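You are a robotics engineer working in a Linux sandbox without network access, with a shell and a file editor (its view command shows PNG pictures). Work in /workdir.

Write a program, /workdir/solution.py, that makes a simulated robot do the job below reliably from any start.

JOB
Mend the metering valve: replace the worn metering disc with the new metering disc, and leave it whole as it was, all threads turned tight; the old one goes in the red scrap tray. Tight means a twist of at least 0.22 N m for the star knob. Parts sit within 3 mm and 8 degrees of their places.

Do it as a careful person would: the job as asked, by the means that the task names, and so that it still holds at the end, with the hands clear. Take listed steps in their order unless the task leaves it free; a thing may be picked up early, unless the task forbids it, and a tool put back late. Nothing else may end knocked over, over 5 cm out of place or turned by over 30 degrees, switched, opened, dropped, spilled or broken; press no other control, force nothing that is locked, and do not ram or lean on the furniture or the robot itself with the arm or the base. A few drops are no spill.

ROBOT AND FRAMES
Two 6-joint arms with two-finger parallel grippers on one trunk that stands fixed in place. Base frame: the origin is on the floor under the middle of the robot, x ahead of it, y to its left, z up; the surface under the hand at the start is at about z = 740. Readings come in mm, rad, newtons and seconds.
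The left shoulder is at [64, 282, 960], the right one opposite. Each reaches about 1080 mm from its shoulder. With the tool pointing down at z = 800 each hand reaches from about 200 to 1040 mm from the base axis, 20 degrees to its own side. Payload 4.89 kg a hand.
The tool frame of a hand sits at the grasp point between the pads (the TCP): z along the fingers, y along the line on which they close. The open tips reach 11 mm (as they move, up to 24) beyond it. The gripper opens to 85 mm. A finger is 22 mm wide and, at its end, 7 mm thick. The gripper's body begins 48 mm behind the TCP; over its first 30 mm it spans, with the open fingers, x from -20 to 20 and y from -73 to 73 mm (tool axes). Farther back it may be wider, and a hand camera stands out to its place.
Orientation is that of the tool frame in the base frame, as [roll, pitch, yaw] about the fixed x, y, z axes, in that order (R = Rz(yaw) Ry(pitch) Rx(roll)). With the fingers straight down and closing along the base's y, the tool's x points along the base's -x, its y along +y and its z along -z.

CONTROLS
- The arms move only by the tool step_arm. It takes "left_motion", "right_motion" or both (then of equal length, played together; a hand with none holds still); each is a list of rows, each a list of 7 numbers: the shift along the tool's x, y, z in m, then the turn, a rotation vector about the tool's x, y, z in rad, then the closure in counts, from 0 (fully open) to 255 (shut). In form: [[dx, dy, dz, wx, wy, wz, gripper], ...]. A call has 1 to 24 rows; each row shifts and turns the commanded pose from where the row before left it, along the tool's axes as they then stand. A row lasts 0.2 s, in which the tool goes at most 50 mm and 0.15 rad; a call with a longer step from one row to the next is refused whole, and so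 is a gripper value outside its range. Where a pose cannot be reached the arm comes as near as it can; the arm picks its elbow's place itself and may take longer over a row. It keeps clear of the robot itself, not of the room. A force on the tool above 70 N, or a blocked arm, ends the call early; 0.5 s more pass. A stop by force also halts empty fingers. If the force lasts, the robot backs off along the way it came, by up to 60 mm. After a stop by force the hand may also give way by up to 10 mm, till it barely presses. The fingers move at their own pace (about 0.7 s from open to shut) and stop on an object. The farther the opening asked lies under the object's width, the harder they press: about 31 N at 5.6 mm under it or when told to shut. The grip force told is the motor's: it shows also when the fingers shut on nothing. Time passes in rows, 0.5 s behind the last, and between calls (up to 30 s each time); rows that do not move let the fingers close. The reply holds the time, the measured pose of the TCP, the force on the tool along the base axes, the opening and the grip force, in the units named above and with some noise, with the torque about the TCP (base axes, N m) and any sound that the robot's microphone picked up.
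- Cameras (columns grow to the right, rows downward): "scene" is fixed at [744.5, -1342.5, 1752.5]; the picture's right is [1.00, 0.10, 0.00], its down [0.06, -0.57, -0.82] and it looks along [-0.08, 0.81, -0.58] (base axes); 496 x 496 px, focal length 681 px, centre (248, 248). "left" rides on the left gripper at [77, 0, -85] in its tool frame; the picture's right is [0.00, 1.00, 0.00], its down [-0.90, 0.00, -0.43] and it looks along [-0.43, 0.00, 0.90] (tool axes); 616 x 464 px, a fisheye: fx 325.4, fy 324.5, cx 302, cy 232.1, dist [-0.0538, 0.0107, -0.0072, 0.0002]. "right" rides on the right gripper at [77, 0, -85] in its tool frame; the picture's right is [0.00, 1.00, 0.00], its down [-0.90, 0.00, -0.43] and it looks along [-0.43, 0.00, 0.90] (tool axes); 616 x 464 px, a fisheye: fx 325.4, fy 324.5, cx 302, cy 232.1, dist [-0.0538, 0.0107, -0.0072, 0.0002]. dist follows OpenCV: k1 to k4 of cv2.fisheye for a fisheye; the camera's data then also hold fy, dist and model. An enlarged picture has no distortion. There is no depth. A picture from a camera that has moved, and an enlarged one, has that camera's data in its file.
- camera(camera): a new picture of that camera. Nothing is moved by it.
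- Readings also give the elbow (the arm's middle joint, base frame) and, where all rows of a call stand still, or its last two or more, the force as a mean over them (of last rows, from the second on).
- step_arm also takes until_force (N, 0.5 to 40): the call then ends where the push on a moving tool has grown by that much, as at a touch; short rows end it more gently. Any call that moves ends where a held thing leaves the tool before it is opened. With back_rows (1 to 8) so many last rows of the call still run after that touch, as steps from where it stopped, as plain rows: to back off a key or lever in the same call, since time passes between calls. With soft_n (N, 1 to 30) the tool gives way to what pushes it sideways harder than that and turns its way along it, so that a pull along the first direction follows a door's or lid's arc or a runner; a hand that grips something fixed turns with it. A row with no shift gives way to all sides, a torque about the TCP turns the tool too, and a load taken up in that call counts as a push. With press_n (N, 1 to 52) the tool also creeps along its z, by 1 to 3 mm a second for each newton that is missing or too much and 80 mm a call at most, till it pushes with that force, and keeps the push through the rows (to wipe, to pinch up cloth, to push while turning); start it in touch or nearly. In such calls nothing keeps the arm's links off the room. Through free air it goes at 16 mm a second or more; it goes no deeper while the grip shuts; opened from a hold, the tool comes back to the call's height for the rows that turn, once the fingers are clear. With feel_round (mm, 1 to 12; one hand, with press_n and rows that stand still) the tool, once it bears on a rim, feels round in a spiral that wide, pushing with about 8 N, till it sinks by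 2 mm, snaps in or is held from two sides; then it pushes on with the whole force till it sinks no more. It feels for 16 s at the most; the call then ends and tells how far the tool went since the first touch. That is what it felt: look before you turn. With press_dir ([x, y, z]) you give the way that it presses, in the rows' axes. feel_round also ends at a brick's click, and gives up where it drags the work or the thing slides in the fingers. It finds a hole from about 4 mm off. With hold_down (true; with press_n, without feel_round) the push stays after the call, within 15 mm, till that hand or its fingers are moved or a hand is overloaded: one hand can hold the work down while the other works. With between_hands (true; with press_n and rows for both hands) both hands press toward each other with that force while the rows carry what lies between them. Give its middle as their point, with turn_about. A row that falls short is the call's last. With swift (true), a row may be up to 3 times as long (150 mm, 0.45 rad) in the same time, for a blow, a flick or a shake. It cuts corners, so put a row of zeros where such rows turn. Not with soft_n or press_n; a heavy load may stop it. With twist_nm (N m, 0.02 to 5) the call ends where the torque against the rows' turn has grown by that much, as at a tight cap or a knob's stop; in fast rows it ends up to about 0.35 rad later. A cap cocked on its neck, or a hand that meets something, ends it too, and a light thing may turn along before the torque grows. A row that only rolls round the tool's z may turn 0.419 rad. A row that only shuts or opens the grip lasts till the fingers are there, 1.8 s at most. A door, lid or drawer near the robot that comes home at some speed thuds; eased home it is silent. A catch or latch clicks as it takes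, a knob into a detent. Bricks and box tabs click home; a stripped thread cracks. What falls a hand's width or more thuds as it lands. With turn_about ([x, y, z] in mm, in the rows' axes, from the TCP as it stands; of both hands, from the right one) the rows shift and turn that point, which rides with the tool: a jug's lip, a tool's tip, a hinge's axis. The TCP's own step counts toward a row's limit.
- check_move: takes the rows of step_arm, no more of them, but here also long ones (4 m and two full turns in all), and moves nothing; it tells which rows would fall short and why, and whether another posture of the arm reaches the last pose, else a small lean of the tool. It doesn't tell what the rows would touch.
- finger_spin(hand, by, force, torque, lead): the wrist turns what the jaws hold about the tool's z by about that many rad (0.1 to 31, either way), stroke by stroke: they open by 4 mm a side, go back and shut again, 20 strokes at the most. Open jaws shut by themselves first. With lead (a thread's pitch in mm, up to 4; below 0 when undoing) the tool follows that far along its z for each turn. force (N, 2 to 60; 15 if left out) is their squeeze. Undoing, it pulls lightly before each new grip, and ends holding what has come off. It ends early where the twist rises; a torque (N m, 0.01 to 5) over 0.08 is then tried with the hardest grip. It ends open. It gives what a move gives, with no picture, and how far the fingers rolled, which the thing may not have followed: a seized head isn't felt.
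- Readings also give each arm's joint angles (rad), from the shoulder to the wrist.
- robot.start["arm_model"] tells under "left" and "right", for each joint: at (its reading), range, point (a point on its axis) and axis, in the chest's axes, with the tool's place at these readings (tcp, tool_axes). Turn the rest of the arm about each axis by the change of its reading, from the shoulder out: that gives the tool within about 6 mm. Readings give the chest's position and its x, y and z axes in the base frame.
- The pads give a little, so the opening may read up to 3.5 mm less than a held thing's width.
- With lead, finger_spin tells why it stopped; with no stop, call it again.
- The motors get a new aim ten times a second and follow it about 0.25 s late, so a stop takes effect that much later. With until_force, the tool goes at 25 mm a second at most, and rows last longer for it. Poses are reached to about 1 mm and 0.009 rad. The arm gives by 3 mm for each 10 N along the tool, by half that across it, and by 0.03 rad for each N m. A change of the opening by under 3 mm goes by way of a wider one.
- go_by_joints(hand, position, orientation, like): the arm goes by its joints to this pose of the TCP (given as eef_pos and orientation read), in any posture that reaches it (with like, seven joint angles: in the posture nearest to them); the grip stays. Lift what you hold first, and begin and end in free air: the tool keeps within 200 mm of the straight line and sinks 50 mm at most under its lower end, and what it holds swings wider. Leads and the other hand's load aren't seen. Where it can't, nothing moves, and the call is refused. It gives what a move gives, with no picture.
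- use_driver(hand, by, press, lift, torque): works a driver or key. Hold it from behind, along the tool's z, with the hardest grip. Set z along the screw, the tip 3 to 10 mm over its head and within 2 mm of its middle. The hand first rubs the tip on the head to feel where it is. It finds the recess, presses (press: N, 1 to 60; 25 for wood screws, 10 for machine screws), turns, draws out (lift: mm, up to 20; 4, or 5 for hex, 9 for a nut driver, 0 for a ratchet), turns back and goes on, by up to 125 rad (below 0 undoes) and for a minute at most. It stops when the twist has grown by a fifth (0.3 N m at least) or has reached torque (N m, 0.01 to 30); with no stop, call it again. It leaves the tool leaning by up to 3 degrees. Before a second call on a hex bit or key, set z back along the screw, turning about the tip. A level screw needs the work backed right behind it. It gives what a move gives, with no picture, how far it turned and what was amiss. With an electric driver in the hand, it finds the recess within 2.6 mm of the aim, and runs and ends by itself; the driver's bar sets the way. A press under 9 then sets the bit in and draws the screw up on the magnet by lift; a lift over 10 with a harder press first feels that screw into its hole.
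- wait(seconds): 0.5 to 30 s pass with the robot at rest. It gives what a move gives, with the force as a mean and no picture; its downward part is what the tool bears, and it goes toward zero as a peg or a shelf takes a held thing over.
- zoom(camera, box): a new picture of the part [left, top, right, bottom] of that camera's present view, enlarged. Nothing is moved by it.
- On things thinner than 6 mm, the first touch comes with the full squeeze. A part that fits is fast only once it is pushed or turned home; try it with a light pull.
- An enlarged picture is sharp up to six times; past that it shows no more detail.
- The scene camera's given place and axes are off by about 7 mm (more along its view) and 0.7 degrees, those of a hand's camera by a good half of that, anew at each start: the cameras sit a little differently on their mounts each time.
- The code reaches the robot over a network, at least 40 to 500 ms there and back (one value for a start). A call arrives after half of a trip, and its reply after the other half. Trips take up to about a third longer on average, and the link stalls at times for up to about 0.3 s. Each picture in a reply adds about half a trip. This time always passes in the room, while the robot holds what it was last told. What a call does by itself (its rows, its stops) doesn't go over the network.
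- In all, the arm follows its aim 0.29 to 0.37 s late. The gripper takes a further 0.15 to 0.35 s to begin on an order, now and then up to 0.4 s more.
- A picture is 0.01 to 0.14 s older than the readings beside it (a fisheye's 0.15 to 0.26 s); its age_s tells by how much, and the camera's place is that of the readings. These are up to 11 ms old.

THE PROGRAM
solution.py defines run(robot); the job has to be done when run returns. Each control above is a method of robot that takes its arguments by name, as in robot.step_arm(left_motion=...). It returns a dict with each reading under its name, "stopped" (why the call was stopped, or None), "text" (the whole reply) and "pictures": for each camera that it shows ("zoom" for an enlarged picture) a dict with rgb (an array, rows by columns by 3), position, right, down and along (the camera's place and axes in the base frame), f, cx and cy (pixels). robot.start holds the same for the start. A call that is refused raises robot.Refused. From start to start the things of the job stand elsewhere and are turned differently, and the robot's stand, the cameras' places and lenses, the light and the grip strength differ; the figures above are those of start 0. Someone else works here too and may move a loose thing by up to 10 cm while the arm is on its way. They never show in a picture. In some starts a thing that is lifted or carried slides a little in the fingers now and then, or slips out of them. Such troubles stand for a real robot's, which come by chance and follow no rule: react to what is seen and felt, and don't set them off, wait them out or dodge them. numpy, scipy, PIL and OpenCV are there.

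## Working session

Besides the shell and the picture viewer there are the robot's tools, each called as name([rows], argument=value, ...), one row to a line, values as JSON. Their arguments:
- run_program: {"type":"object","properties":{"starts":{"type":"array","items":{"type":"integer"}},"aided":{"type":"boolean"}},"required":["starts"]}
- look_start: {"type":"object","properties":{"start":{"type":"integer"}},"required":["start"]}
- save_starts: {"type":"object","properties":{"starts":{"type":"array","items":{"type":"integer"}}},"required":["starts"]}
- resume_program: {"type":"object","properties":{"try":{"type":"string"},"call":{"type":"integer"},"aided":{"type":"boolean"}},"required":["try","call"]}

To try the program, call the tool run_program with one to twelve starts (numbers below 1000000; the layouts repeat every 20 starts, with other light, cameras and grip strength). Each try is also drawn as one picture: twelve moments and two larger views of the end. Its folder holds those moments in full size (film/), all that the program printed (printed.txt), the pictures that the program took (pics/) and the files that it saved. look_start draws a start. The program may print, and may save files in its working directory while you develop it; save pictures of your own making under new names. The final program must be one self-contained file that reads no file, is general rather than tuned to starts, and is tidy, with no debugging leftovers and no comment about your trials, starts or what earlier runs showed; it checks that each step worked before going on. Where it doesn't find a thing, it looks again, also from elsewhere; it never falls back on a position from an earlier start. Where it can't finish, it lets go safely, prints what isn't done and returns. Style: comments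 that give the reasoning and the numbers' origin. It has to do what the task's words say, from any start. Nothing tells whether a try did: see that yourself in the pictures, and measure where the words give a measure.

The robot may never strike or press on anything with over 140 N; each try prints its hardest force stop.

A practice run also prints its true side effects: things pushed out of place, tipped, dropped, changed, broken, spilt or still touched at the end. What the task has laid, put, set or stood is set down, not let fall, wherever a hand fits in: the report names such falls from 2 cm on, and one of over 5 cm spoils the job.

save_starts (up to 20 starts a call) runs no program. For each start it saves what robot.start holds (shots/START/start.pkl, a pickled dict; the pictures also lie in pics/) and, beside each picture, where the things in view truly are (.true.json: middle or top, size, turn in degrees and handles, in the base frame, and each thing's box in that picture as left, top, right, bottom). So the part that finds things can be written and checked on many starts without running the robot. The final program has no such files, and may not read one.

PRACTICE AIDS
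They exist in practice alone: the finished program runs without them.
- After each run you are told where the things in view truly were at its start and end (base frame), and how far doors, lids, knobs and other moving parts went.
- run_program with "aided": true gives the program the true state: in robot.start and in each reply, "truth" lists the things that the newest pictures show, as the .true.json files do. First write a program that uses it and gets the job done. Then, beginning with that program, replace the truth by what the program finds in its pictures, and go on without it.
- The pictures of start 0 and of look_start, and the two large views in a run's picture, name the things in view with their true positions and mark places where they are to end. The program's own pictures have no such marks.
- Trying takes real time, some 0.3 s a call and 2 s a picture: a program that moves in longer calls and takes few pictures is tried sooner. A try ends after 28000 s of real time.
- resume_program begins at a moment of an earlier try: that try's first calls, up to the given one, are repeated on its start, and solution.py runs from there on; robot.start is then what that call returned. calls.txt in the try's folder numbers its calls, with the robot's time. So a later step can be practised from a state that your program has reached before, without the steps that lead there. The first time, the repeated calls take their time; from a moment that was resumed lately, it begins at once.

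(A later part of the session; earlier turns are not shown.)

```bash
cd /workdir && sed -n 331,800p dev/p4_job.py; cat dev/hooks.py
```

```text
                    # it. Spin 0 has the pads on the knob's flats and beside the cover's port.
                    cost = (norm(swing) ** 2 + max(0, abs(lean) - 25 * DEG) ** 2
                            + 0.6 * (grip is not part.grips[0]) + 0.1 * abs(lean)
                            + 0.3 * min(abs(wrapped(spin, part.period)), 1)
                            + 0.08 * abs(wrapped(yaw - self.heading)))
                    choices += [(cost + 0.015 * (10 - depth), depth, tool, grip)
                                for depth in (10, 7, 4, 2)]
        for _, depth, tool, grip in sorted(choices, key=lambda choice: choice[0]):
            tool = tool @ pose((0, 0, depth - tip_reach(grip.width)))
            before = tool @ pose((0, 0, -APPROACH))
            if all(self.hand.clearance({**self.scene, part: frame}, at, grip.width + extra) > 1.4
                   for at, extra in ((tool, SPARE_WIDTH), (tool, 6), (before, SPARE_WIDTH))):
                yield Option(before, tool, grip)

    def grip(self, part):
        hand, frame = self.hand, self.scene[part]
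        if self.height_on_stud(frame) is not None and part is KNOB:
            frame = standing([*self.valve[:2, 3], frame[2, 3]], yaw_of(frame))
        elif tilt_of(frame) < 4 * DEG:  # no more than the fit's own error
            frame = standing(frame[:3, 3], yaw_of(frame))
        _, tool, grip = self.go(self.grasps(part, frame), f'grip the {part.name}')
        # A last look: the part may have been moved while the arm was on its way.
        view = hand.look(placed(frame, part.middle), part.radius + 15)
        fit = best_fit(part, [frame], [view], without(self.scene, part), FREE / 10)
        if fit.score < SEEN or norm(fit.pose[:3, 3] - frame[:3, 3]) > 4:
            self.lose(part)
        if hand.follow([tool], 4, until_force=6):
            raise Mishap(f'the fingers met something on their way to the {part.name}')
        hand.shut()
        if not -5 < hand.opening - grip.width < 3:  # the pads give by up to 3.5 mm
            raise Mishap(f'the fingers did not close on the {part.name}')
        hand.hold = Hold(part, inv(hand.pose) @ frame, grip)
        del self.scene[part]

    def let_go(self):
        """Open a little, back out, and rise till the fingers can open wide over the stud."""
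        hand = self.hand
        self.scene.update(hand.load)
        hand.hold = None
        if hand.asked_opening == 0 and hand.opening > 3:
            hand.asked_opening = hand.opening + SPARE_WIDTH
        back = hand.pose @ pose((0, 0, -APPROACH))
        hand.follow([back, raised(back, max(0, self.table + STUD_TOP + 30 - back[2, 3]))], 15)
        hand.asked_opening = OPEN

    def lift(self):
        """Straight up: off the stud, or clear of what the part lay on."""
        hand, part = self.hand, self.hand.hold.part
        way = 15
        if self.height_on_stud(hand.load[part]) is not None:
            if part is KNOB:
                self.unscrew()
            way = STUD_TOP + MARGIN + 1 - self.height_on_stud(hand.load[part])
        if hand.feel(UP * way, 15, 4):
            raise Mishap(f'the {part.name} is caught')

    # Setting down.

    def hover(self, spots):
        """Carry the part over one of the spots, as upright as the wrist can hold it there.
        Gives the tool's pose for the part at rest."""
        hand = self.hand
        part, held, _ = hand.hold

        def options():
            choices = []
            for lean in span(50 * DEG, 5 * DEG):
                for turn in ASIDE:
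                    tool = fingers_down((0, 0, 0), self.heading + turn, lean)
                    frame = tool @ held
                    lowest = [*placed(frame, part.middle)[:2], placed(frame, part.skin)[:, 2].min()]
                    cost = 12 * tilt_of(frame) + 2 * abs(lean) + 0.5 * abs(turn)
                    choices += [(cost + extra, pose(spot - lowest) @ tool) for extra, spot in spots]
            for _, tool in sorted(choices, key=lambda choice: choice[0]):
                if hand.clearance(self.scene, tool, hand.opening + SPARE_WIDTH) > 0.5:
                    yield Option(raised(tool, CARRY + 2), tool)

        return self.go(options(), f'set the {part.name} down').end

    def set_down(self, tool):
        """Lower by feel. A part that has slid in the fingers touches up to 14 mm early."""
        hand = self.hand
        touched = hand.feel(UP * (tool[2, 3] - 8 - hand.pose[2, 3]), 3)
        if not touched or hand.pose[2, 3] > tool[2, 3] + 14:
            self.rise_by(CARRY)
            raise Mishap(f'the {hand.hold.part.name} did not meet the ground where it should')
        self.let_go()

    def rise_by(self, way):
        self.hand.follow([raised(self.hand.pose, way)], 8)

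    def lay_aside(self):
        self.lift()
        self.set_down(self.hover(self.free_spots(self.hand.hold.part)))

    def discard(self):
        hand = self.hand
        self.lift()
        for _ in range(3):
            tray = self.scene[TRAY]
            tool = self.hover([(0, placed(tray, (0, 0, TRAY_FLOOR)))])
            # The tray is loose too: see that it is still below, else follow it.
            views, others = [hand.look()], {**without(self.scene, TRAY), **hand.load}
            fit = fit_standing(TRAY, tray[:3, 3], views, others)
            if fit.score < SEEN:
                fit = fit_standing(TRAY, tray[:3, 3], views, others, 112)
            if fit.score < SEEN:
                break
            self.scene[TRAY] = fit.pose
            if norm(fit.pose[:2, 3] - tray[:2, 3]) < 8:
                return self.set_down(tool)
        self.lose(TRAY)

    # Work at the stud.

    def put_on_stud(self):
        hand, part = self.hand, self.hand.hold.part

        def is_held_straight():
            return hand.hold.grip is part.grips[0] and tilt_of(FLIP @ hand.hold.pose) < 16 * DEG

        def tool_at(height, spin):
            return raised(self.valve, height) @ pose(turn=UP * spin) @ inv(hand.hold.pose)

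        if not is_held_straight():
            return self.lay_aside()  # and take it anew from there
        self.lift()
        above, depth = STUD_TOP + MARGIN + 1, THREAD_START if part is KNOB else part.seat
        turns = sorted(np.arange(0, TURN - 1e-6, part.period), key=lambda spin: abs(
            wrapped(swing_and_yaw(tool_at(above, spin))[1] - self.heading)))
        self.go((Option(tool_at(above, spin), tool_at(depth, spin)) for spin in turns),
                f'put the {part.name} on')
        spin = part.period * round(wrapped(yaw_of(hand.load[part]) - self.heading) / part.period)
        for _ in range(3):
            self.measure_hold()
            if not is_held_straight():
                break
            # Joints that turn back miss by a millimetre; a second step the same way takes it up.
            for height in (STUD_TOP + 10, STUD_TOP + 4):
                hand.follow([tool_at(height, spin)], 4)
            if self.slide_down(depth):
                return self.let_go()
            self.rise_by(self.table + above - hand.load[part][2, 3])
        raise Mishap(f'the {part.name} does not go down the stud')

    def measure_hold(self):
        """See how the part sits in the fingers now."""
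        hand, part = self.hand, self.hand.hold.part
        view = hand.look(placed(hand.load[part], part.middle), part.radius + 12)
        fit = fit_held(part, hand.load[part], hand.pose, view, self.scene)
        if fit.score < SEEN:
            raise Mishap(f'the {part.name} cannot be made out in the fingers')
        hand.hold = hand.hold._replace(pose=inv(hand.pose) @ fit.pose)

    def slide_down(self, depth):
        """Lower the part by feel, giving way sideways where it rubs; True once at that depth."""
        hand, part = self.hand, self.hand.hold.part

        def way_left():
            return hand.load[part][2, 3] - self.table - depth

        weight = hand.force
        for _ in range(5):
            touched = hand.feel(-UP * (way_left() + 4), 5)
            if way_left() < 3:
                return touched
            hand.pause()
            push = hand.force - weight
            # The arm gives by 0.3 mm a newton along the tool, and by half that across it.
            hand.follow([pose(push * [0.2, 0.2, 0.3]) @ hand.pose])
        return False

    # The thread.

    def strokes(self, way):
        """Turn the knob on (way 1) or off (-1), following the thread's lead. After each stroke
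        this gives the knob's height over its seat, and whether a rising twist ended it."""
        hand = self.hand
        level, height = hand.pose[2, 3], self.height_on_stud(hand.load[KNOB]) - KNOB.seat
        for _ in range(14):  # the six turns take eight
            if way * hand.roll > STROKE - KNOB.period:
                self.regrip(-way * STROKE, level)
            start = hand.roll
            angle = way * STROKE - start
            # Quick rows overrun a stop by 20 degrees, so the last two turns go slowly.
            step = 0.15 if way > 0 and height < 3 else 0.4
            guard = {'twist_nm': SNUG} if way > 0 else {}
            stopped = hand.turn(angle, angle / TURN * PITCH, step, **guard)
            sunk = (hand.roll - start) / TURN * PITCH
            level, height = level - sunk, height - sunk
            yield height, stopped
        raise Mishap('the star knob does not follow its thread')

    def regrip(self, towards, level):
        """Open, roll the wrist back by whole sixths of a turn, and shut again at that level."""
        hand = self.hand
        hold, hand.hold = hand.hold, None
        hand.asked_opening = hold.grip.width + SPARE_WIDTH
        sixths = int((towards - hand.roll) / KNOB.period * 1.02)
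        hand.turn(sixths * KNOB.period, hand.pose[2, 3] - level)
        hand.shut()
        hand.hold = hold

    def is_on_thread(self):
        """A light pull: a free knob comes along."""
        return self.hand.feel(UP * 5, 5, 1.3)

    def unscrew(self):
        self.tight = False
        if self.is_on_thread():
            for height, _ in self.strokes(-1):
                if height > THREAD_START - KNOB.seat - 2 and not self.is_on_thread():
                    break

    def fasten(self):
        hand = self.hand
        if self.height_on_stud(hand.load[KNOB]) is None:
            return self.put_on_stud()  # the next round grips it square to the stud
        hand.feel(-UP * 4, 3, 1)
        for count, (height, stopped) in enumerate(self.strokes(1)):
            if stopped and self.nudge() > SNUG:  # else it was only a jolt
                # A knob that binds high up is not forced, but taken off and set on anew.
                return self.tighten() if height < 2.5 else self.put_on_stud()
            if count == 1 and not stopped and not self.is_on_thread():
                return self.put_on_stud()

    def nudge(self):
        """Turn on by 4 degrees and give the twist that it took. It has to be read at once:
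        while the hand stands still, the pads creep and the twist fades."""
        if self.hand.roll > STROKE + 10 * DEG:
            self.regrip(0, self.hand.pose[2, 3])
        self.hand.turn(4 * DEG, 0)
        return self.hand.twist

    def tighten(self):
        """On its seat the knob's twist grows by about 0.08 N m with each nudge."""
        twists = [self.hand.twist]
        while len(twists) < 2 or min(twists[-2:]) < TIGHT:
            if len(twists) > 10:
                raise Mishap('the star knob does not get tight')
            twists.append(self.nudge())
        self.tight = True
        self.let_go()


def run(robot):
    job = Job(robot)
    try:
        job.work()
        print('The new disc is in, the valve is closed and the worn disc is in the scrap tray.')
    except (Unfinished, Mishap, robot.Refused) as reason:
        print(f'Giving up: {reason}. Not done:', '; '.join(step[0] for step in job.steps))
    try:
        if job.hand.hold or job.hand.asked_opening < OPEN:
            job.get_clear()
        job.rest(job.hand)
    except (Mishap, robot.Refused) as reason:
        print(f'The hand is not back at rest: {reason}')


# ---- development hooks (never in the final build) ----
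import pickle as _pk, time as _tm, traceback as _tb, os as _os
_LOG = []; _REC = []; _T = {'t': 0, 'truth': {}, 'n': 0, 'v': 0}
_say = print; _CAP = 1300
def log(*a):
    s = ' '.join(str(x) for x in a)
    with open('log.txt', 'a') as f: f.write(f"[{_T['n']:3d} {_T['t']:6.1f}] {s}\n")
def print(*a):
    log('PRINT', *a); _say(f"[{_T['n']}]", *a)
def _f(x, n=1): return str(np.round(np.asarray(x, float), n).tolist()).replace(' ', '')
def _p(F): return f"{_f(F[:3,3])} tilt {tilt_of(F)/DEG:.1f} yaw {yaw_of(F)/DEG:.1f}"
_NAMES = {'scrap tray': 'red scrap tray', 'leaflet': 'valve leaflet'}
def _truth(th):
    t = _T['truth'].get(_NAMES.get(th.name, th.name))
    return f" | true c {t.get('centre')} z {t.get('foot_top_z')} tilt {t.get('tilt')} yaw {t.get('yaw')}" if t else ''
class _Spy:
    def __init__(s, robot): s._r = robot; s.start = robot.start; s.Refused = robot.Refused; _REC.append(('start', None, s._pack(robot.start)))
    def _pack(s, r):
        r = dict(r)
        if r.get('pictures'):
            r['pictures'] = {k: {**p, 'rgb': cv2.imencode('.png', np.asarray(p['rgb']))[1]} for k, p in r['pictures'].items()}
        return r
    def __getattr__(s, name):
        def call(**k):
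            if _T['t'] - _T.setdefault('t0', s.start['t']) > _CAP or _tm.time() - _T.setdefault('r0', _tm.time()) > 2.2 * _CAP: raise RuntimeError('dev cap')
            r = getattr(s._r, name)(**k); _T['n'] += 1; _T['t'] = r.get('t', _T['t']); _REC.append((name, k, s._pack(r)))
            t = r.get('truth')
            if t:
                t = t.get('things', t) if isinstance(t, dict) else t
                _T['truth'].update({x['name']: x for x in t})
            if name == 'step_arm':
                side = 'left' if 'left_motion' in k else 'right'; rows = k[side + '_motion']
                g = {a: b for a, b in k.items() if 'motion' not in a}
                extra = [l for l in r['text'].split('\n') if l.startswith(('heard', 'stops so far'))]
                log(f"    {side[0]} {len(rows):2d}r c{rows[-1][6]} {g or ''} p{_f(r[side+'_eef_pos'])} q6 {r[side+'_joint angles'][-1]:.2f} w{r[side+'_grip_width']} f{_f(r.get(side+'_mean force', r[side+'_ft_force']))} tq{_f(r[side+'_wrist_torque'],2)}", (r['stopped'] or '')[:90], *extra)
            elif name == 'check_move' and 'fall short' in r['text']: log('    check:', r['text'][:170].replace('\n', ' '))
            return r
        return call
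def _draw(view, th, fr, others):
    im = view.rgb.copy(); e = view.seen_edges(th.edges, fr, {**others, th: fr}); miss = view.match(e, fr)[1]
    for (u, v), m in zip(view.pixels(placed(fr, e[:, :3])), miss): cv2.circle(im, (int(u * 16), int(v * 16)), 20, (0, 255, 0) if m < 0.8 else (255, 0, 255), -1, cv2.LINE_AA, 4)
    return im
def _wrap_fit(name, get):
    fn = globals()[name]
    def w(*a, **k):
        t0 = _tm.time(); _T['depth'] = _T.get('depth', 0) + 1
        try: fit = fn(*a, **k)
        finally: _T['depth'] -= 1
        th, views, others = get(*a)
        if _T['depth'] == 0 or name in ('fit_lying', 'fit_on_stud'):
            tag = ''
            if _T['depth'] == 0:
                _T['v'] += 1; tag = f"fit{_T['v']:03d}"; _os.makedirs('fits', exist_ok=True)
                cv2.imwrite(f'fits/{tag}.jpg', np.hstack([_draw(v, th, fit.pose, others) for v in views])[..., ::-1])
            log(' ' * _T['depth'], name, tag, th.name, f'{fit.score:.2f}', _p(fit.pose), f'mid {_f(placed(fit.pose, th.middle))}', f'{_tm.time()-t0:.1f}s', _truth(th))
        return fit
    globals()[name] = w
_wrap_fit('fit_loose', lambda th, foot, views, others, *a: (th, views, others))
_wrap_fit('fit_standing', lambda th, foot, views, others, *a: (th, views, others))
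_wrap_fit('fit_lying', lambda th, foot, views, others, *a: (th, views, others))
_wrap_fit('fit_on_stud', lambda th, views, others: (th, views, others))
_wrap_fit('best_fit', lambda th, fr, views, others, *a: (th, views, others))
_wrap_fit('fit_held', lambda th, e, tool, view, others: (th, [view], others))
_wrap_fit('fit_valve', lambda r, view, m: (VALVE, [view], m))
_wrap_fit('fit_leaflet', lambda view, o: (LEAFLET, [view], o))
def _wrap(cls, name, after=None):
    fn = getattr(cls, name)
    def w(self, *a, **k):
        log('>', name, *[x.name for x in a if isinstance(x, Thing)])
        r = fn(self, *a, **k)
        if after: log('<', name, after(self, r))
        return r
    setattr(cls, name, w)
for _n in ('survey', 'search', 'find', 'bring', 'get_clear', 'change_hands', 'let_go', 'lift', 'set_down', 'lay_aside', 'discard', 'put_on_stud', 'unscrew', 'fasten', 'tighten'):
    if hasattr(Job, _n): _wrap(Job, _n)
_h = lambda s, r: f"hold {_f(s.hand.hold.pose[:3,3])} axis {_f(s.hand.hold.pose[:3,2],3)} grip {s.hand.hold.grip.width} tool tilt {tilt_of(s.hand.pose@FLIP)/DEG:.0f}"
_wrap(Job, 'grip', _h); _wrap(Job, 'measure_hold', _h)
_wrap(Job, 'calibrate', lambda s, r: f"{s.hand.side} mount {_f(s.hand.mount[:3,3])} {_f(turn_of(s.hand.mount)/DEG,2)} valve {_p(s.valve)}")
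_wrap(Job, 'slide_down', lambda s, r: f"{r} part at {_f(placed(inv(s.valve), s.hand.load[s.hand.hold.part][:3,3]))}")
_wrap(Job, 'nudge', lambda s, r: f'{r:.3f} w {s.hand.opening}')
_run = run
def run(robot):
    t0 = _tm.time()
    try: _run(_Spy(robot))
    except Exception: log(_tb.format_exc()); _say(_tb.format_exc()[-900:])
    _pk.dump(_REC, open('rec.pkl', 'wb')); _say(f"calls {_T['n']} sim {_T['t']:.0f}s real {_tm.time()-t0:.0f}s")
```

run_program(starts=[3,2,0,1,4,5,8,9], aided=true)

```text
start 3: the program ran to its end; ended at 591 s after 261 calls; force stops 0; side effects: none; picture: runs/015_start3/film.png
truly, at the start (base frame, mm): new metering disc middle [561.0, 165.0, 756.0], turned 145.0 degrees; valve cover middle [488.0, 30.0, 804.0], turned -90.0 degrees; star knob middle [480.0, 30.0, 827.0], turned -90.0 degrees; scrap top [505.0, -174.0, 744.0], turned -95.0 degrees; red scrap tray middle [505.0, -174.0, 751.0], turned -95.0 degrees; valve leaflet middle [758.0, -5.0, 873.0], turned -84.0 degrees; address label middle [531.0, -460.0, 815.0], turned -90.0 degrees; label feeder middle [576.0, -460.0, 777.0], turned -90.0 degrees
truly, at the end (base frame, mm): new metering disc middle [480.0, 30.0, 792.0], turned 133.0 degrees; valve cover middle [487.0, 30.0, 804.0], turned -90.0 degrees; star knob middle [480.0, 30.0, 827.0], turned 152.0 degrees; worn metering disc middle [506.0, -173.0, 760.0], turned -90.0 degrees; scrap top [505.0, -174.0, 744.0], turned -95.0 degrees; address label middle [531.0, -460.0, 815.0], turned -90.0 degrees; brown mailer left inner wall middle [390.0, -561.0, 741.0], turned to 0.0 degrees (shut 90.0, open 0.0); brown mailer left wall top middle [390.0, -595.0, 741.0], turned to 0.0 degrees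 (shut 90.0, open 0.0); brown mailer left outer wall middle [390.0, -630.0, 741.0], turned to -0.0 degrees (shut 90.0, open 0.0); brown mailer left back ear middle [477.0, -640.0, 741.0], turned to 0.0 degrees (shut 90.0, open 0.0); label feeder middle [576.0, -460.0, 777.0], turned -90.0 degrees; brown mailer left front ear middle [303.0, -640.0, 741.0], turned to -0.0 degrees (shut 90.0, open 0.0); brown mailer left lid wing middle [565.0, -650.0, 741.0], turned to 0.0 degrees (shut 90.0, open 0.0); brown mailer middle [390.0, -750.0, 741.0], turned -90.0 degrees; brown mailer back wall middle [478.0, -750.0, 741.0], turned to -0.0 degrees (shut 90.0, open 0.0); brown mailer front wall middle [302.0, -750.0, 741.0], turned to 0.0 degrees (shut 90.0, open 0.0)
truly, parts that move: brown mailer left inner wall turns from 90 (shut) to 0 (open) degrees: 0 at the start, 0 to 0 on the way, 0 at the end; brown mailer left wall top turns from 90 (shut) to 0 (open) degrees: 0 at the start, 0 to 0 on the way, 0 at the end; brown mailer left outer wall turns from 90 (shut) to 0 (open) degrees: -0 at the start, -0 to -0 on the way, -0 at the end; brown mailer left back ear turns from 90 (shut) to 0 (open) degrees: 0 at the start, 0 to 0 on the way, 0 at the end; brown mailer left front ear turns from 90 (shut) to 0 (open) degrees: -0 at the start, -0 to -0 on the way, -0 at the end; brown mailer left lid wing turns from 90 (shut) to 0 (open) degrees: 0 at the start, 0 to 0 on the way, 0 at the end; brown mailer back wall turns from 90 (shut) to 0 (open) degrees: -0 at the start, -0 to -0 on the way, -0 at the end; brown mailer front wall turns from 90 (shut) to 0 (open) degrees: 0 at the start, 0 to 0 on the way, 0 at the end
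[259] The new disc is in, the valve is closed and the worn disc is in the scrap tray.
calls 261 sim 590s real 819s

start 2: the program ran to its end; ended at 621 s after 258 calls; force stops 0; side effects: none; picture: runs/015_start2/film.png
truly, at the start (base frame, mm): new metering disc middle [475.0, 144.0, 756.0], turned 0.0 degrees; valve cover middle [606.0, 12.0, 804.0], turned -45.0 degrees; star knob middle [601.0, 7.0, 827.0], turned -45.0 degrees; scrap top [728.0, -130.0, 744.0], turned -61.0 degrees; valve leaflet middle [818.0, 147.0, 873.0], turned -53.0 degrees; red scrap tray middle [728.0, -130.0, 751.0], turned -61.0 degrees
truly, at the end (base frame, mm): new metering disc middle [601.0, 7.0, 792.0], turned 1.0 degrees; valve cover middle [607.0, 13.0, 804.0], turned -45.0 degrees; star knob middle [601.0, 7.0, 827.0], turned -98.0 degrees; worn metering disc middle [729.0, -129.0, 760.0], turned -45.0 degrees; scrap top [728.0, -130.0, 744.0], turned -61.0 degrees; door lever middle [573.0, 731.0, 1021.0], turned to -0.0 degrees (shut 0.0, open 40.0); door middle [369.0, 935.0, 999.0], turned to 0.0 degrees (shut 0.0, open 100.0)
truly, parts that move: door lever turns from 0 (shut) to 40 (open) degrees: -0 at the start, -0 to -0 on the way, -0 at the end; door turns from 0 (shut) to 100 (open) degrees: 0 at the start, 0 to 0 on the way, 0 at the end; brown mailer left inner wall turns from 90 (shut) to 0 (open) degrees: 0 at the start, 0 to 0 on the way, 0 at the end; brown mailer left wall top turns from 90 (shut) to 0 (open) degrees: 0 at the start, 0 to 0 on the way, 0 at the end
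[256] The new disc is in, the valve is closed and the worn disc is in the scrap tray.
calls 258 sim 620s real 855s

start 0: the program ran to its end; ended at 551 s after 264 calls; force stops 0; side effects: none; picture: runs/015_start0/film.png
truly, at the start (base frame, mm): new metering disc middle [628.0, 136.0, 756.0], turned -163.0 degrees; valve cover middle [606.0, 12.0, 804.0], turned -45.0 degrees; star knob middle [601.0, 7.0, 827.0], turned -45.0 degrees; scrap top [727.0, -131.0, 744.0], turned -64.0 degrees; valve leaflet middle [835.0, 194.0, 873.0], turned -51.0 degrees; red scrap tray middle [727.0, -131.0, 751.0], turned -64.0 degrees; address label middle [983.0, -304.0, 815.0], turned -45.0 degrees; door lever middle [573.0, 731.0, 1021.0], turned to -0.0 degrees (shut 0.0, open 40.0)
truly, at the end (base frame, mm): new metering disc middle [601.0, 7.0, 792.0], turned 179.0 degrees; valve cover middle [607.0, 13.0, 804.0], turned -45.0 degrees; star knob middle [601.0, 7.0, 827.0], turned -162.0 degrees; worn metering disc middle [729.0, -133.0, 760.0], turned -45.0 degrees; scrap top [727.0, -131.0, 744.0], turned -64.0 degrees; door lever middle [573.0, 731.0, 1021.0], turned to -0.0 degrees (shut 0.0, open 40.0); door middle [369.0, 935.0, 999.0], turned to 0.0 degrees (shut 0.0, open 100.0)
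truly, parts that move: door lever turns from 0 (shut) to 40 (open) degrees: -0 at the start, -0 to -0 on the way, -0 at the end; door turns from 0 (shut) to 100 (open) degrees: 0 at the start, 0 to 0 on the way, 0 at the end; brown mailer left inner wall turns from 90 (shut) to 0 (open) degrees: 0 at the start, 0 to 0 on the way, 0 at the end; brown mailer left wall top turns from 90 (shut) to 0 (open) degrees: 0 at the start, 0 to 0 on the way, 0 at the end
[94] The valve cover slipped out of the fingers; looking again.
[262] The new disc is in, the valve is closed and the worn disc is in the scrap tray.
calls 264 sim 551s real 773s

start 1: the program ran to its end; ended at 545 s after 263 calls; force stops 0; side effects: none; picture: runs/015_start1/film.png
truly, at the start (base frame, mm): new metering disc middle [524.0, 140.0, 756.0], turned 166.0 degrees; valve cover middle [606.0, 12.0, 804.0], turned -45.0 degrees; star knob middle [601.0, 7.0, 827.0], turned -45.0 degrees; scrap top [766.0, -94.0, 744.0], turned -70.0 degrees; valve leaflet middle [781.0, 183.0, 873.0], turned -46.0 degrees; red scrap tray middle [766.0, -94.0, 751.0], turned -70.0 degrees
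truly, at the end (base frame, mm): new metering disc middle [601.0, 7.0, 792.0], turned -178.0 degrees; valve cover middle [607.0, 12.0, 804.0], turned -45.0 degrees; star knob middle [601.0, 7.0, 827.0], turned -100.0 degrees; worn metering disc middle [767.0, -91.0, 760.0], turned -42.0 degrees; scrap top [766.0, -94.0, 744.0], turned -70.0 degrees; door middle [369.0, 935.0, 999.0], turned to 0.0 degrees (shut 0.0, open 100.0)
truly, parts that move: door turns from 0 (shut) to 100 (open) degrees: 0 at the start, 0 to 0 on the way, 0 at the end; door lever turns from 0 (shut) to 40 (open) degrees: -0 at the start, -0 to -0 on the way, -0 at the end; brown mailer left inner wall turns from 90 (shut) to 0 (open) degrees: 0 at the start, 0 to 0 on the way, 0 at the end
[261] The new disc is in, the valve is closed and the worn disc is in the scrap tray.
calls 263 sim 545s real 779s

start 4: the program ran to its end; ended at 618 s after 270 calls; force stops 0; side effects: none; picture: runs/015_start4/film.png
truly, at the start (base frame, mm): new metering disc middle [427.0, 166.0, 756.0], turned 132.0 degrees; valve cover middle [488.0, 30.0, 804.0], turned -90.0 degrees; star knob middle [480.0, 30.0, 827.0], turned -90.0 degrees; scrap top [424.0, -164.0, 744.0], turned -96.0 degrees; red scrap tray middle [424.0, -164.0, 751.0], turned -96.0 degrees; address label middle [531.0, -460.0, 815.0], turned -90.0 degrees; valve leaflet middle [771.0, -16.0, 873.0], turned -87.0 degrees; label feeder middle [576.0, -460.0, 777.0], turned -90.0 degrees; door lever middle [972.0, 561.0, 1021.0], turned to -0.0 degrees (shut 0.0, open 40.0)
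truly, at the end (base frame, mm): new metering disc middle [480.0, 30.0, 792.0], turned 134.0 degrees; valve cover middle [487.0, 30.0, 804.0], turned -90.0 degrees; star knob middle [480.0, 30.0, 827.0], turned 153.0 degrees; worn metering disc middle [423.0, -165.0, 760.0], turned -90.0 degrees; scrap top [424.0, -164.0, 744.0], turned -96.0 degrees; address label middle [531.0, -460.0, 815.0], turned -90.0 degrees; brown mailer left inner wall middle [390.0, -561.0, 741.0], turned to 0.0 degrees (shut 90.0, open 0.0); brown mailer left wall top middle [390.0, -595.0, 741.0], turned to 0.0 degrees (shut 90.0, open 0.0); brown mailer left outer wall middle [390.0, -630.0, 741.0], turned to -0.0 degrees (shut 90.0, open 0.0); brown mailer left back ear middle [477.0, -640.0, 741.0], turned to 0.0 degrees (shut 90.0, open 0.0); label feeder middle [576.0, -460.0, 777.0], turned -90.0 degrees; brown mailer left front ear middle [303.0, -640.0, 741.0], turned to -0.0 degrees (shut 90.0, open 0.0); brown mailer left lid wing middle [565.0, -650.0, 741.0], turned to 0.0 degrees (shut 90.0, open 0.0); brown mailer middle [390.0, -750.0, 741.0], turned -90.0 degrees; brown mailer back wall middle [478.0, -750.0, 741.0], turned to -0.0 degrees (shut 90.0, open 0.0); brown mailer front wall middle [302.0, -750.0, 741.0], turned to 0.0 degrees (shut 90.0, open 0.0)
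truly, parts that move: door lever turns from 0 (shut) to 40 (open) degrees: -0 at the start, -0 to -0 on the way, -0 at the end; brown mailer left inner wall turns from 90 (shut) to 0 (open) degrees: 0 at the start, 0 to 0 on the way, 0 at the end; brown mailer left wall top turns from 90 (shut) to 0 (open) degrees: 0 at the start, 0 to 0 on the way, 0 at the end; brown mailer left outer wall turns from 90 (shut) to 0 (open) degrees: -0 at the start, -0 to -0 on the way, -0 at the end; brown mailer left back ear turns from 90 (shut) to 0 (open) degrees: 0 at the start, 0 to 0 on the way, 0 at the end; brown mailer left front ear turns from 90 (shut) to 0 (open) degrees: -0 at the start, -0 to -0 on the way, -0 at the end; brown mailer left lid wing turns from 90 (shut) to 0 (open) degrees: 0 at the start, 0 to 0 on the way, 0 at the end; brown mailer back wall turns from 90 (shut) to 0 (open) degrees: -0 at the start, -0 to -0 on the way, -0 at the end
[268] The new disc is in, the valve is closed and the worn disc is in the scrap tray.
calls 270 sim 618s real 809s

start 5: the program ran to its end; ended at 621 s after 290 calls; force stops 0; side effects: none; picture: runs/015_start5/film.png
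truly, at the start (base frame, mm): new metering disc middle [374.0, 206.0, 756.0], turned -107.0 degrees; valve cover middle [488.0, 30.0, 804.0], turned -90.0 degrees; star knob middle [480.0, 30.0, 827.0], turned -90.0 degrees; scrap top [414.0, -177.0, 744.0], turned -57.0 degrees; address label middle [531.0, -460.0, 815.0], turned -90.0 degrees; label feeder middle [576.0, -460.0, 777.0], turned -90.0 degrees; red scrap tray middle [414.0, -177.0, 751.0], turned -57.0 degrees; valve leaflet middle [737.0, 37.0, 873.0], turned -75.0 degrees
truly, at the end (base frame, mm): new metering disc middle [480.0, 30.0, 792.0], turned -89.0 degrees; valve cover middle [488.0, 30.0, 804.0], turned -89.0 degrees; star knob middle [480.0, 30.0, 827.0], turned 150.0 degrees; worn metering disc middle [415.0, -177.0, 760.0], turned -95.0 degrees; scrap top [414.0, -177.0, 744.0], turned -57.0 degrees; address label middle [531.0, -460.0, 815.0], turned -90.0 degrees; brown mailer left inner wall middle [390.0, -561.0, 741.0], turned to 0.0 degrees (shut 90.0, open 0.0); brown mailer left wall top middle [390.0, -595.0, 741.0], turned to 0.0 degrees (shut 90.0, open 0.0); brown mailer left outer wall middle [390.0, -630.0, 741.0], turned to -0.0 degrees (shut 90.0, open 0.0); brown mailer left back ear middle [477.0, -640.0, 741.0], turned to 0.0 degrees (shut 90.0, open 0.0); label feeder middle [576.0, -460.0, 777.0], turned -90.0 degrees; brown mailer left front ear middle [303.0, -640.0, 741.0], turned to -0.0 degrees (shut 90.0, open 0.0); brown mailer left lid wing middle [565.0, -650.0, 741.0], turned to 0.0 degrees (shut 90.0, open 0.0); brown mailer middle [390.0, -750.0, 741.0], turned -90.0 degrees; brown mailer back wall middle [478.0, -750.0, 741.0], turned to -0.0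 degrees (shut 90.0, open 0.0); brown mailer front wall middle [302.0, -750.0, 741.0], turned to 0.0 degrees (shut 90.0, open 0.0)
truly, parts that move: brown mailer left inner wall turns from 90 (shut) to 0 (open) degrees: 0 at the start, 0 to 0 on the way, 0 at the end; brown mailer left wall top turns from 90 (shut) to 0 (open) degrees: 0 at the start, 0 to 0 on the way, 0 at the end; brown mailer left outer wall turns from 90 (shut) to 0 (open) degrees: -0 at the start, -0 to -0 on the way, -0 at the end; brown mailer left back ear turns from 90 (shut) to 0 (open) degrees: 0 at the start, 0 to 0 on the way, 0 at the end; brown mailer left front ear turns from 90 (shut) to 0 (open) degrees: -0 at the start, -0 to -0 on the way, -0 at the end; brown mailer left lid wing turns from 90 (shut) to 0 (open) degrees: 0 at the start, 0 to 0 on the way, 0 at the end; brown mailer back wall turns from 90 (shut) to 0 (open) degrees: -0 at the start, -0 to -0 on the way, -0 at the end; brown mailer front wall turns from 90 (shut) to 0 (open) degrees: 0 at the start, 0 to 0 on the way, 0 at the end
[121] The worn metering disc slipped out of the fingers; looking again.
[288] The new disc is in, the valve is closed and the worn disc is in the scrap tray.
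calls 290 sim 621s real 893s

start 8: the program ran to its end; ended at 551 s after 260 calls; force stops 0; side effects: none; picture: runs/015_start8/film.png
truly, at the start (base frame, mm): new metering disc middle [434.0, 22.0, 756.0], turned 28.0 degrees; valve cover middle [606.0, 83.0, 804.0], turned -45.0 degrees; star knob middle [601.0, 78.0, 827.0], turned -45.0 degrees; scrap top [643.0, -113.0, 744.0], turned -11.0 degrees; valve leaflet middle [809.0, 262.0, 873.0], turned -42.0 degrees; red scrap tray middle [643.0, -113.0, 751.0], turned -11.0 degrees
truly, at the end (base frame, mm): new metering disc middle [601.0, 78.0, 792.0], turned 44.0 degrees; valve cover middle [606.0, 84.0, 804.0], turned -45.0 degrees; star knob middle [601.0, 78.0, 827.0], turned -164.0 degrees; worn metering disc middle [644.0, -114.0, 760.0], turned -45.0 degrees; scrap top [643.0, -113.0, 744.0], turned -11.0 degrees; door lever middle [573.0, 801.0, 1021.0], turned to -0.0 degrees (shut 0.0, open 40.0)
truly, parts that move: door lever turns from 0 (shut) to 40 (open) degrees: -0 at the start, -0 to -0 on the way, -0 at the end; brown mailer left inner wall turns from 90 (shut) to 0 (open) degrees: 0 at the start, 0 to 0 on the way, 0 at the end
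[258] The new disc is in, the valve is closed and the worn disc is in the scrap tray.
calls 260 sim 551s real 762s

start 9: the program ran to its end; ended at 742 s after 354 calls; force stops 0; side effects: none; picture: runs/015_start9/film.png
truly, at the start (base frame, mm): new metering disc middle [409.0, 118.0, 756.0], turned 139.0 degrees; valve cover middle [606.0, 83.0, 804.0], turned -45.0 degrees; star knob middle [601.0, 78.0, 827.0], turned -45.0 degrees; scrap top [720.0, -70.0, 744.0], turned -41.0 degrees; valve leaflet middle [757.0, 328.0, 873.0], turned -34.0 degrees; red scrap tray middle [720.0, -70.0, 751.0], turned -41.0 degrees
truly, at the end (base frame, mm): new metering disc middle [409.0, 118.0, 756.0], turned 139.0 degrees; valve cover middle [606.0, 83.0, 804.0], turned -45.0 degrees; star knob middle [559.0, -17.0, 750.0], turned -17.0 degrees; scrap top [720.0, -70.0, 744.0], turned -41.0 degrees; door lever middle [573.0, 801.0, 1021.0], turned to -0.0 degrees (shut 0.0, open 40.0)
truly, parts that move: door lever turns from 0 (shut) to 40 (open) degrees: -0 at the start, -0 to -0 on the way, -0 at the end
[72] The star knob slipped out of the fingers; looking again.
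[83] The right arm has no clear way to grip the star knob; looking again.
[108] The left arm has no clear way to grip the star knob; looking again.
[133] The right arm has no clear way to grip the star knob; looking again.
[158] The left arm has no clear way to grip the star knob; looking again.
[183] The right arm has no clear way to grip the star knob; looking again.
[208] The left arm has no clear way to grip the star knob; looking again.
[233] The right arm has no clear way to grip the star knob; looking again.
[258] The left arm has no clear way to grip the star knob; looking again.
[283] The right arm has no clear way to grip the star knob; looking again.
[308] The left arm has no clear way to grip the star knob; looking again.
[333] The right arm has no clear way to grip the star knob; looking again.
[352] Giving up: 12 attempts did not bring the star knob to its place. Not done: take the star knob off; take the cover off; put the worn disc in the scrap tray; put the new disc in; put the cover on; turn the star knob tight
calls 354 sim 742s real 946s
```

```bash
cd /workdir/runs/015_start9 && grep -n "slipped" log.txt | head; awk 'NR>=1' log.txt | sed -n '/> lay_aside/,/change_hands/p' | head -75 | cut -c1-215
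```

```text
82:[ 72  164.3] PRINT The star knob slipped out of the fingers; looking again.
[ 44   79.2] > lay_aside
[ 44   79.2] > lift
[ 44   79.2] > unscrew
[ 45   80.7]     r  4r c255 {'until_force': 5} p[601.0,76.7,842.9] q6 -0.76 w38.4 f[-1.7,0.8,1.0] tq[0.03,0.1,-0.03] stopped in row 4 (right hand): the force on the tool changed by as much as was asked; the 
[ 46   82.6]     r  5r c255  p[602.2,77.8,843.3] q6 -2.62 w38.4 f[0.2,5.6,0.3] tq[-0.05,0.04,-0.06] 
[ 47   87.8]     r 15r c96  p[602.4,76.1,843.1] q6 2.62 w53.2 f[-0.2,0.2,-0.2] tq[0.02,0.01,0.0] 
[ 48   89.6]     r  2r c255  p[600.7,77.0,843.7] q6 2.62 w40.3 f[-3.3,-0.1,1.7] tq[0.12,0.12,-0.03] 
[ 49   93.2]     r 14r c255  p[600.1,77.7,844.8] q6 -2.62 w40.3 f[-2.8,3.3,0.4] tq[0.15,0.14,-0.05] 
[ 50   98.0]     r 15r c96  p[602.1,76.7,844.7] q6 2.62 w53.5 f[-0.3,0.4,-0.6] tq[-0.02,-0.01,-0.01] 
[ 51   99.6]     r  2r c255  p[600.8,77.3,844.9] q6 2.62 w38.4 f[-2.0,1.6,1.0] tq[0.1,0.06,0.01] 
[ 52  103.3]     r 14r c255  p[601.5,77.6,845.8] q6 -2.62 w37.1 f[0.6,3.5,-2.3] tq[-0.03,-0.07,-0.05] 
[ 53  107.7]     r 15r c96  p[602.0,76.8,846.7] q6 2.62 w52.7 f[0.0,0.1,-0.3] tq[0.0,0.02,-0.02] 
[ 54  110.0]     r  2r c255  p[601.0,77.7,846.8] q6 2.62 w39.2 f[-2.8,0.2,0.7] tq[0.03,0.16,-0.02] 
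[ 55  113.7]     r 14r c255  p[600.7,77.6,848.0] q6 -2.62 w39.2 f[-3.1,4.3,-0.1] tq[0.14,0.19,-0.02] 
[ 56  118.6]     r 15r c96  p[601.3,75.9,846.4] q6 2.62 w53.2 f[0.0,0.6,0.3] tq[0.02,-0.01,-0.01] 
[ 57  120.2]     r  2r c255  p[600.3,76.7,846.8] q6 2.62 w39.8 f[-1.8,1.8,0.3] tq[0.14,0.11,-0.01] 
[ 58  123.8]     r 14r c255  p[599.6,77.9,847.6] q6 -2.62 w39.8 f[-2.2,3.2,0.3] tq[-0.02,0.17,-0.04] 
[ 59  128.5]     r 15r c96  p[602.3,76.4,847.5] q6 2.62 w53.6 f[-0.1,-0.7,0.6] tq[0.05,0.01,-0.03] 
[ 60  130.3]     r  2r c255  p[600.8,77.6,847.9] q6 2.62 w36.7 f[-2.0,1.5,0.4] tq[0.06,0.0,0.01] 
[ 61  133.9]     r 14r c255  p[600.8,77.7,849.1] q6 -2.62 w36.7 f[-3.4,5.1,2.1] tq[-0.02,-0.09,-0.05] 
[ 62  138.6]     r 15r c96  p[601.0,76.8,849.0] q6 2.62 w52.8 f[-0.2,-0.2,0.6] tq[0.0,0.03,-0.03] 
[ 63  140.2]     r  2r c255  p[600.6,77.0,849.1] q6 2.62 w39.7 f[-0.9,1.4,0.2] tq[-0.02,-0.01,-0.02] 
[ 64  143.8]     r 14r c255  p[600.1,77.7,850.0] q6 -2.62 w39.7 f[-4.7,4.3,-0.3] tq[-0.18,0.11,-0.06] 
[ 65  145.2]     r  4r c255 {'until_force': 5} p[600.1,77.7,849.9] q6 -2.62 w39.7 f[-0.4,3.3,0.2] tq[0.0,-0.02,-0.02] stopped in row 4 (right hand): the force on the tool changed by as much as was asked; the 
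[ 66  149.5]     r 15r c96  p[600.9,76.3,849.4] q6 2.62 w53.0 f[-0.4,0.4,-0.1] tq[-0.03,-0.02,-0.03] 
[ 67  151.1]     r  2r c255  p[600.5,76.6,849.6] q6 2.62 w39.7 f[-1.5,0.7,0.3] tq[0.04,0.03,-0.08] 
[ 68  154.7]     r 14r c255  p[600.4,77.6,850.8] q6 -2.62 w39.7 f[-6.3,1.2,0.8] tq[0.06,0.17,0.0] 
[ 69  156.4]     r  4r c255 {'until_force': 5} p[600.4,77.2,854.3] q6 -2.62 w39.7 f[-5.7,3.4,-1.6] tq[0.07,0.11,0.03] 
[ 70  158.4]     r  6r c255 {'until_force': 15} p[600.7,76.5,878.2] q6 -2.62 w39.7 f[0.1,0.7,0.5] tq[0.02,-0.01,0.02] 
[ 72  164.3]     r 22r c255  p[507.5,-20.2,807.2] q6 -0.29 w0.0 f[-0.4,-0.1,0.4] tq[0.0,-0.02,-0.05] stopped in row 22 (right hand): the held thing left the tool; the commanded pose is now th
[ 72  164.3] PRINT The star knob slipped out of the fingers; looking again.
[ 72  164.3] > get_clear
[ 72  164.3] > let_go
[ 73  166.5]     r  7r c255  p[507.3,-20.3,864.3] q6 -0.29 w0.0 f[-0.2,-0.4,0.2] tq[-0.02,0.03,0.03] 
[ 73  166.5] > find star knob
[ 73  166.5] > search star knob
[ 75  171.3]     r 14r c0  p[566.4,44.5,1038.7] q6 -0.26 w84.9 f[0.3,-0.1,0.1] tq[-0.01,-0.05,0.01] 
[ 76  171.3]  fit_leaflet fit025 leaflet 0.80 [705.3,247.8,740.9] tilt 0.5 yaw 57.7 mid [706.1,247.0,872.8] 2.5s  | true c [757.0, 328.0, 873.0] z [740.0, 1005.0] tilt 0 yaw -34.0
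[ 76  171.3]  fit_standing fit026 star knob 0.88 [560.1,-17.8,738.9] tilt 0.0 yaw 43.0 mid [560.1,-17.8,749.4] 0.2s  | true c [559.0, -17.0, 750.0] z [740.0, 761.0] tilt 180 yaw -17.0
[ 76  171.3]  fit_standing fit027 star knob 0.14 [998.2,-129.1,738.9] tilt 0.0 yaw -11.4 mid [998.2,-129.1,749.4] 0.2s  | true c [559.0, -17.0, 750.0] z [740.0, 761.0] tilt 180 yaw -17.0
[ 76  171.3]  fit_standing fit028 star knob 0.30 [158.6,138.0,738.9] tilt 0.0 yaw 39.7 mid [158.6,138.0,749.4] 0.2s  | true c [559.0, -17.0, 750.0] z [740.0, 761.0] tilt 180 yaw -17.0
[ 76  171.3]  fit_standing fit029 star knob 0.27 [1032.3,-254.8,738.9] tilt 0.0 yaw 17.2 mid [1032.3,-254.8,749.4] 0.2s  | true c [559.0, -17.0, 750.0] z [740.0, 761.0] tilt 180 yaw -17.0
[ 76  171.3]  fit_standing fit030 star knob 0.17 [755.8,-396.1,738.9] tilt 0.0 yaw 45.2 mid [755.8,-396.1,749.4] 0.2s  | true c [559.0, -17.0, 750.0] z [740.0, 761.0] tilt 180 yaw -17.0
[ 76  171.3]  fit_standing fit031 star knob 0.19 [667.0,-352.5,738.9] tilt 0.0 yaw 21.1 mid [667.0,-352.5,749.4] 0.2s  | true c [559.0, -17.0, 750.0] z [740.0, 761.0] tilt 180 yaw -17.0
[ 76  171.3]  fit_standing fit032 star knob 0.15 [932.2,-217.5,738.9] tilt 0.0 yaw 20.8 mid [932.2,-217.5,749.4] 0.2s  | true c [559.0, -17.0, 750.0] z [740.0, 761.0] tilt 180 yaw -17.0
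[ 76  171.3]  fit_standing fit033 star knob 0.00 [661.3,-79.9,738.9] tilt 0.0 yaw 24.1 mid [661.3,-79.9,749.4] 0.2s  | true c [559.0, -17.0, 750.0] z [740.0, 761.0] tilt 180 yaw -17.0
[ 77  171.3]   fit_lying  star knob 0.98 [562.2,-17.0,739.2] tilt 5.4 yaw 43.5 mid [561.3,-17.0,749.6] 2.0s  | true c [559.0, -17.0, 750.0] z [740.0, 761.0] tilt 180 yaw -17.0
[ 77  171.3]  fit_loose fit034 star knob 0.98 [562.2,-17.0,739.2] tilt 5.4 yaw 43.5 mid [561.3,-17.0,749.6] 2.2s  | true c [559.0, -17.0, 750.0] z [740.0, 761.0] tilt 180 yaw -17.0
[ 79  180.9]     r 13r c0  p[548.8,-22.8,855.5] q6 0.12 w84.9 f[0.0,-0.1,-0.2] tq[0.0,0.0,0.0] 
[ 82  184.8]     r 12r c0  p[557.3,-29.6,855.5] q6 -0.79 w84.9 f[-0.0,0.0,0.2] tq[0.01,0.02,-0.01] 
[ 83  184.8]   fit_lying  star knob 0.87 [559.1,-17.6,761.0] tilt 179.5 yaw 163.7 mid [559.2,-17.5,750.5] 5.6s  | true c [559.0, -17.0, 750.0] z [740.0, 761.0] tilt 180 yaw -17.0
[ 83  184.8]  fit_loose fit035 star knob 0.87 [559.1,-17.6,761.0] tilt 179.5 yaw 163.7 mid [559.2,-17.5,750.5] 6.5s  | true c [559.0, -17.0, 750.0] z [740.0, 761.0] tilt 180 yaw -17.0
[ 83  184.8] > grip star knob
[ 83  184.8] PRINT The right arm has no clear way to grip the star knob; looking again.
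[ 83  184.8] > get_clear
[ 83  184.8] > let_go
[ 84  192.2]     r  7r c0  p[558.2,-28.9,899.6] q6 -0.79 w84.9 f[-0.2,-0.1,-0.0] tq[-0.02,0.0,0.0] 
[ 84  192.2] > change_hands
```

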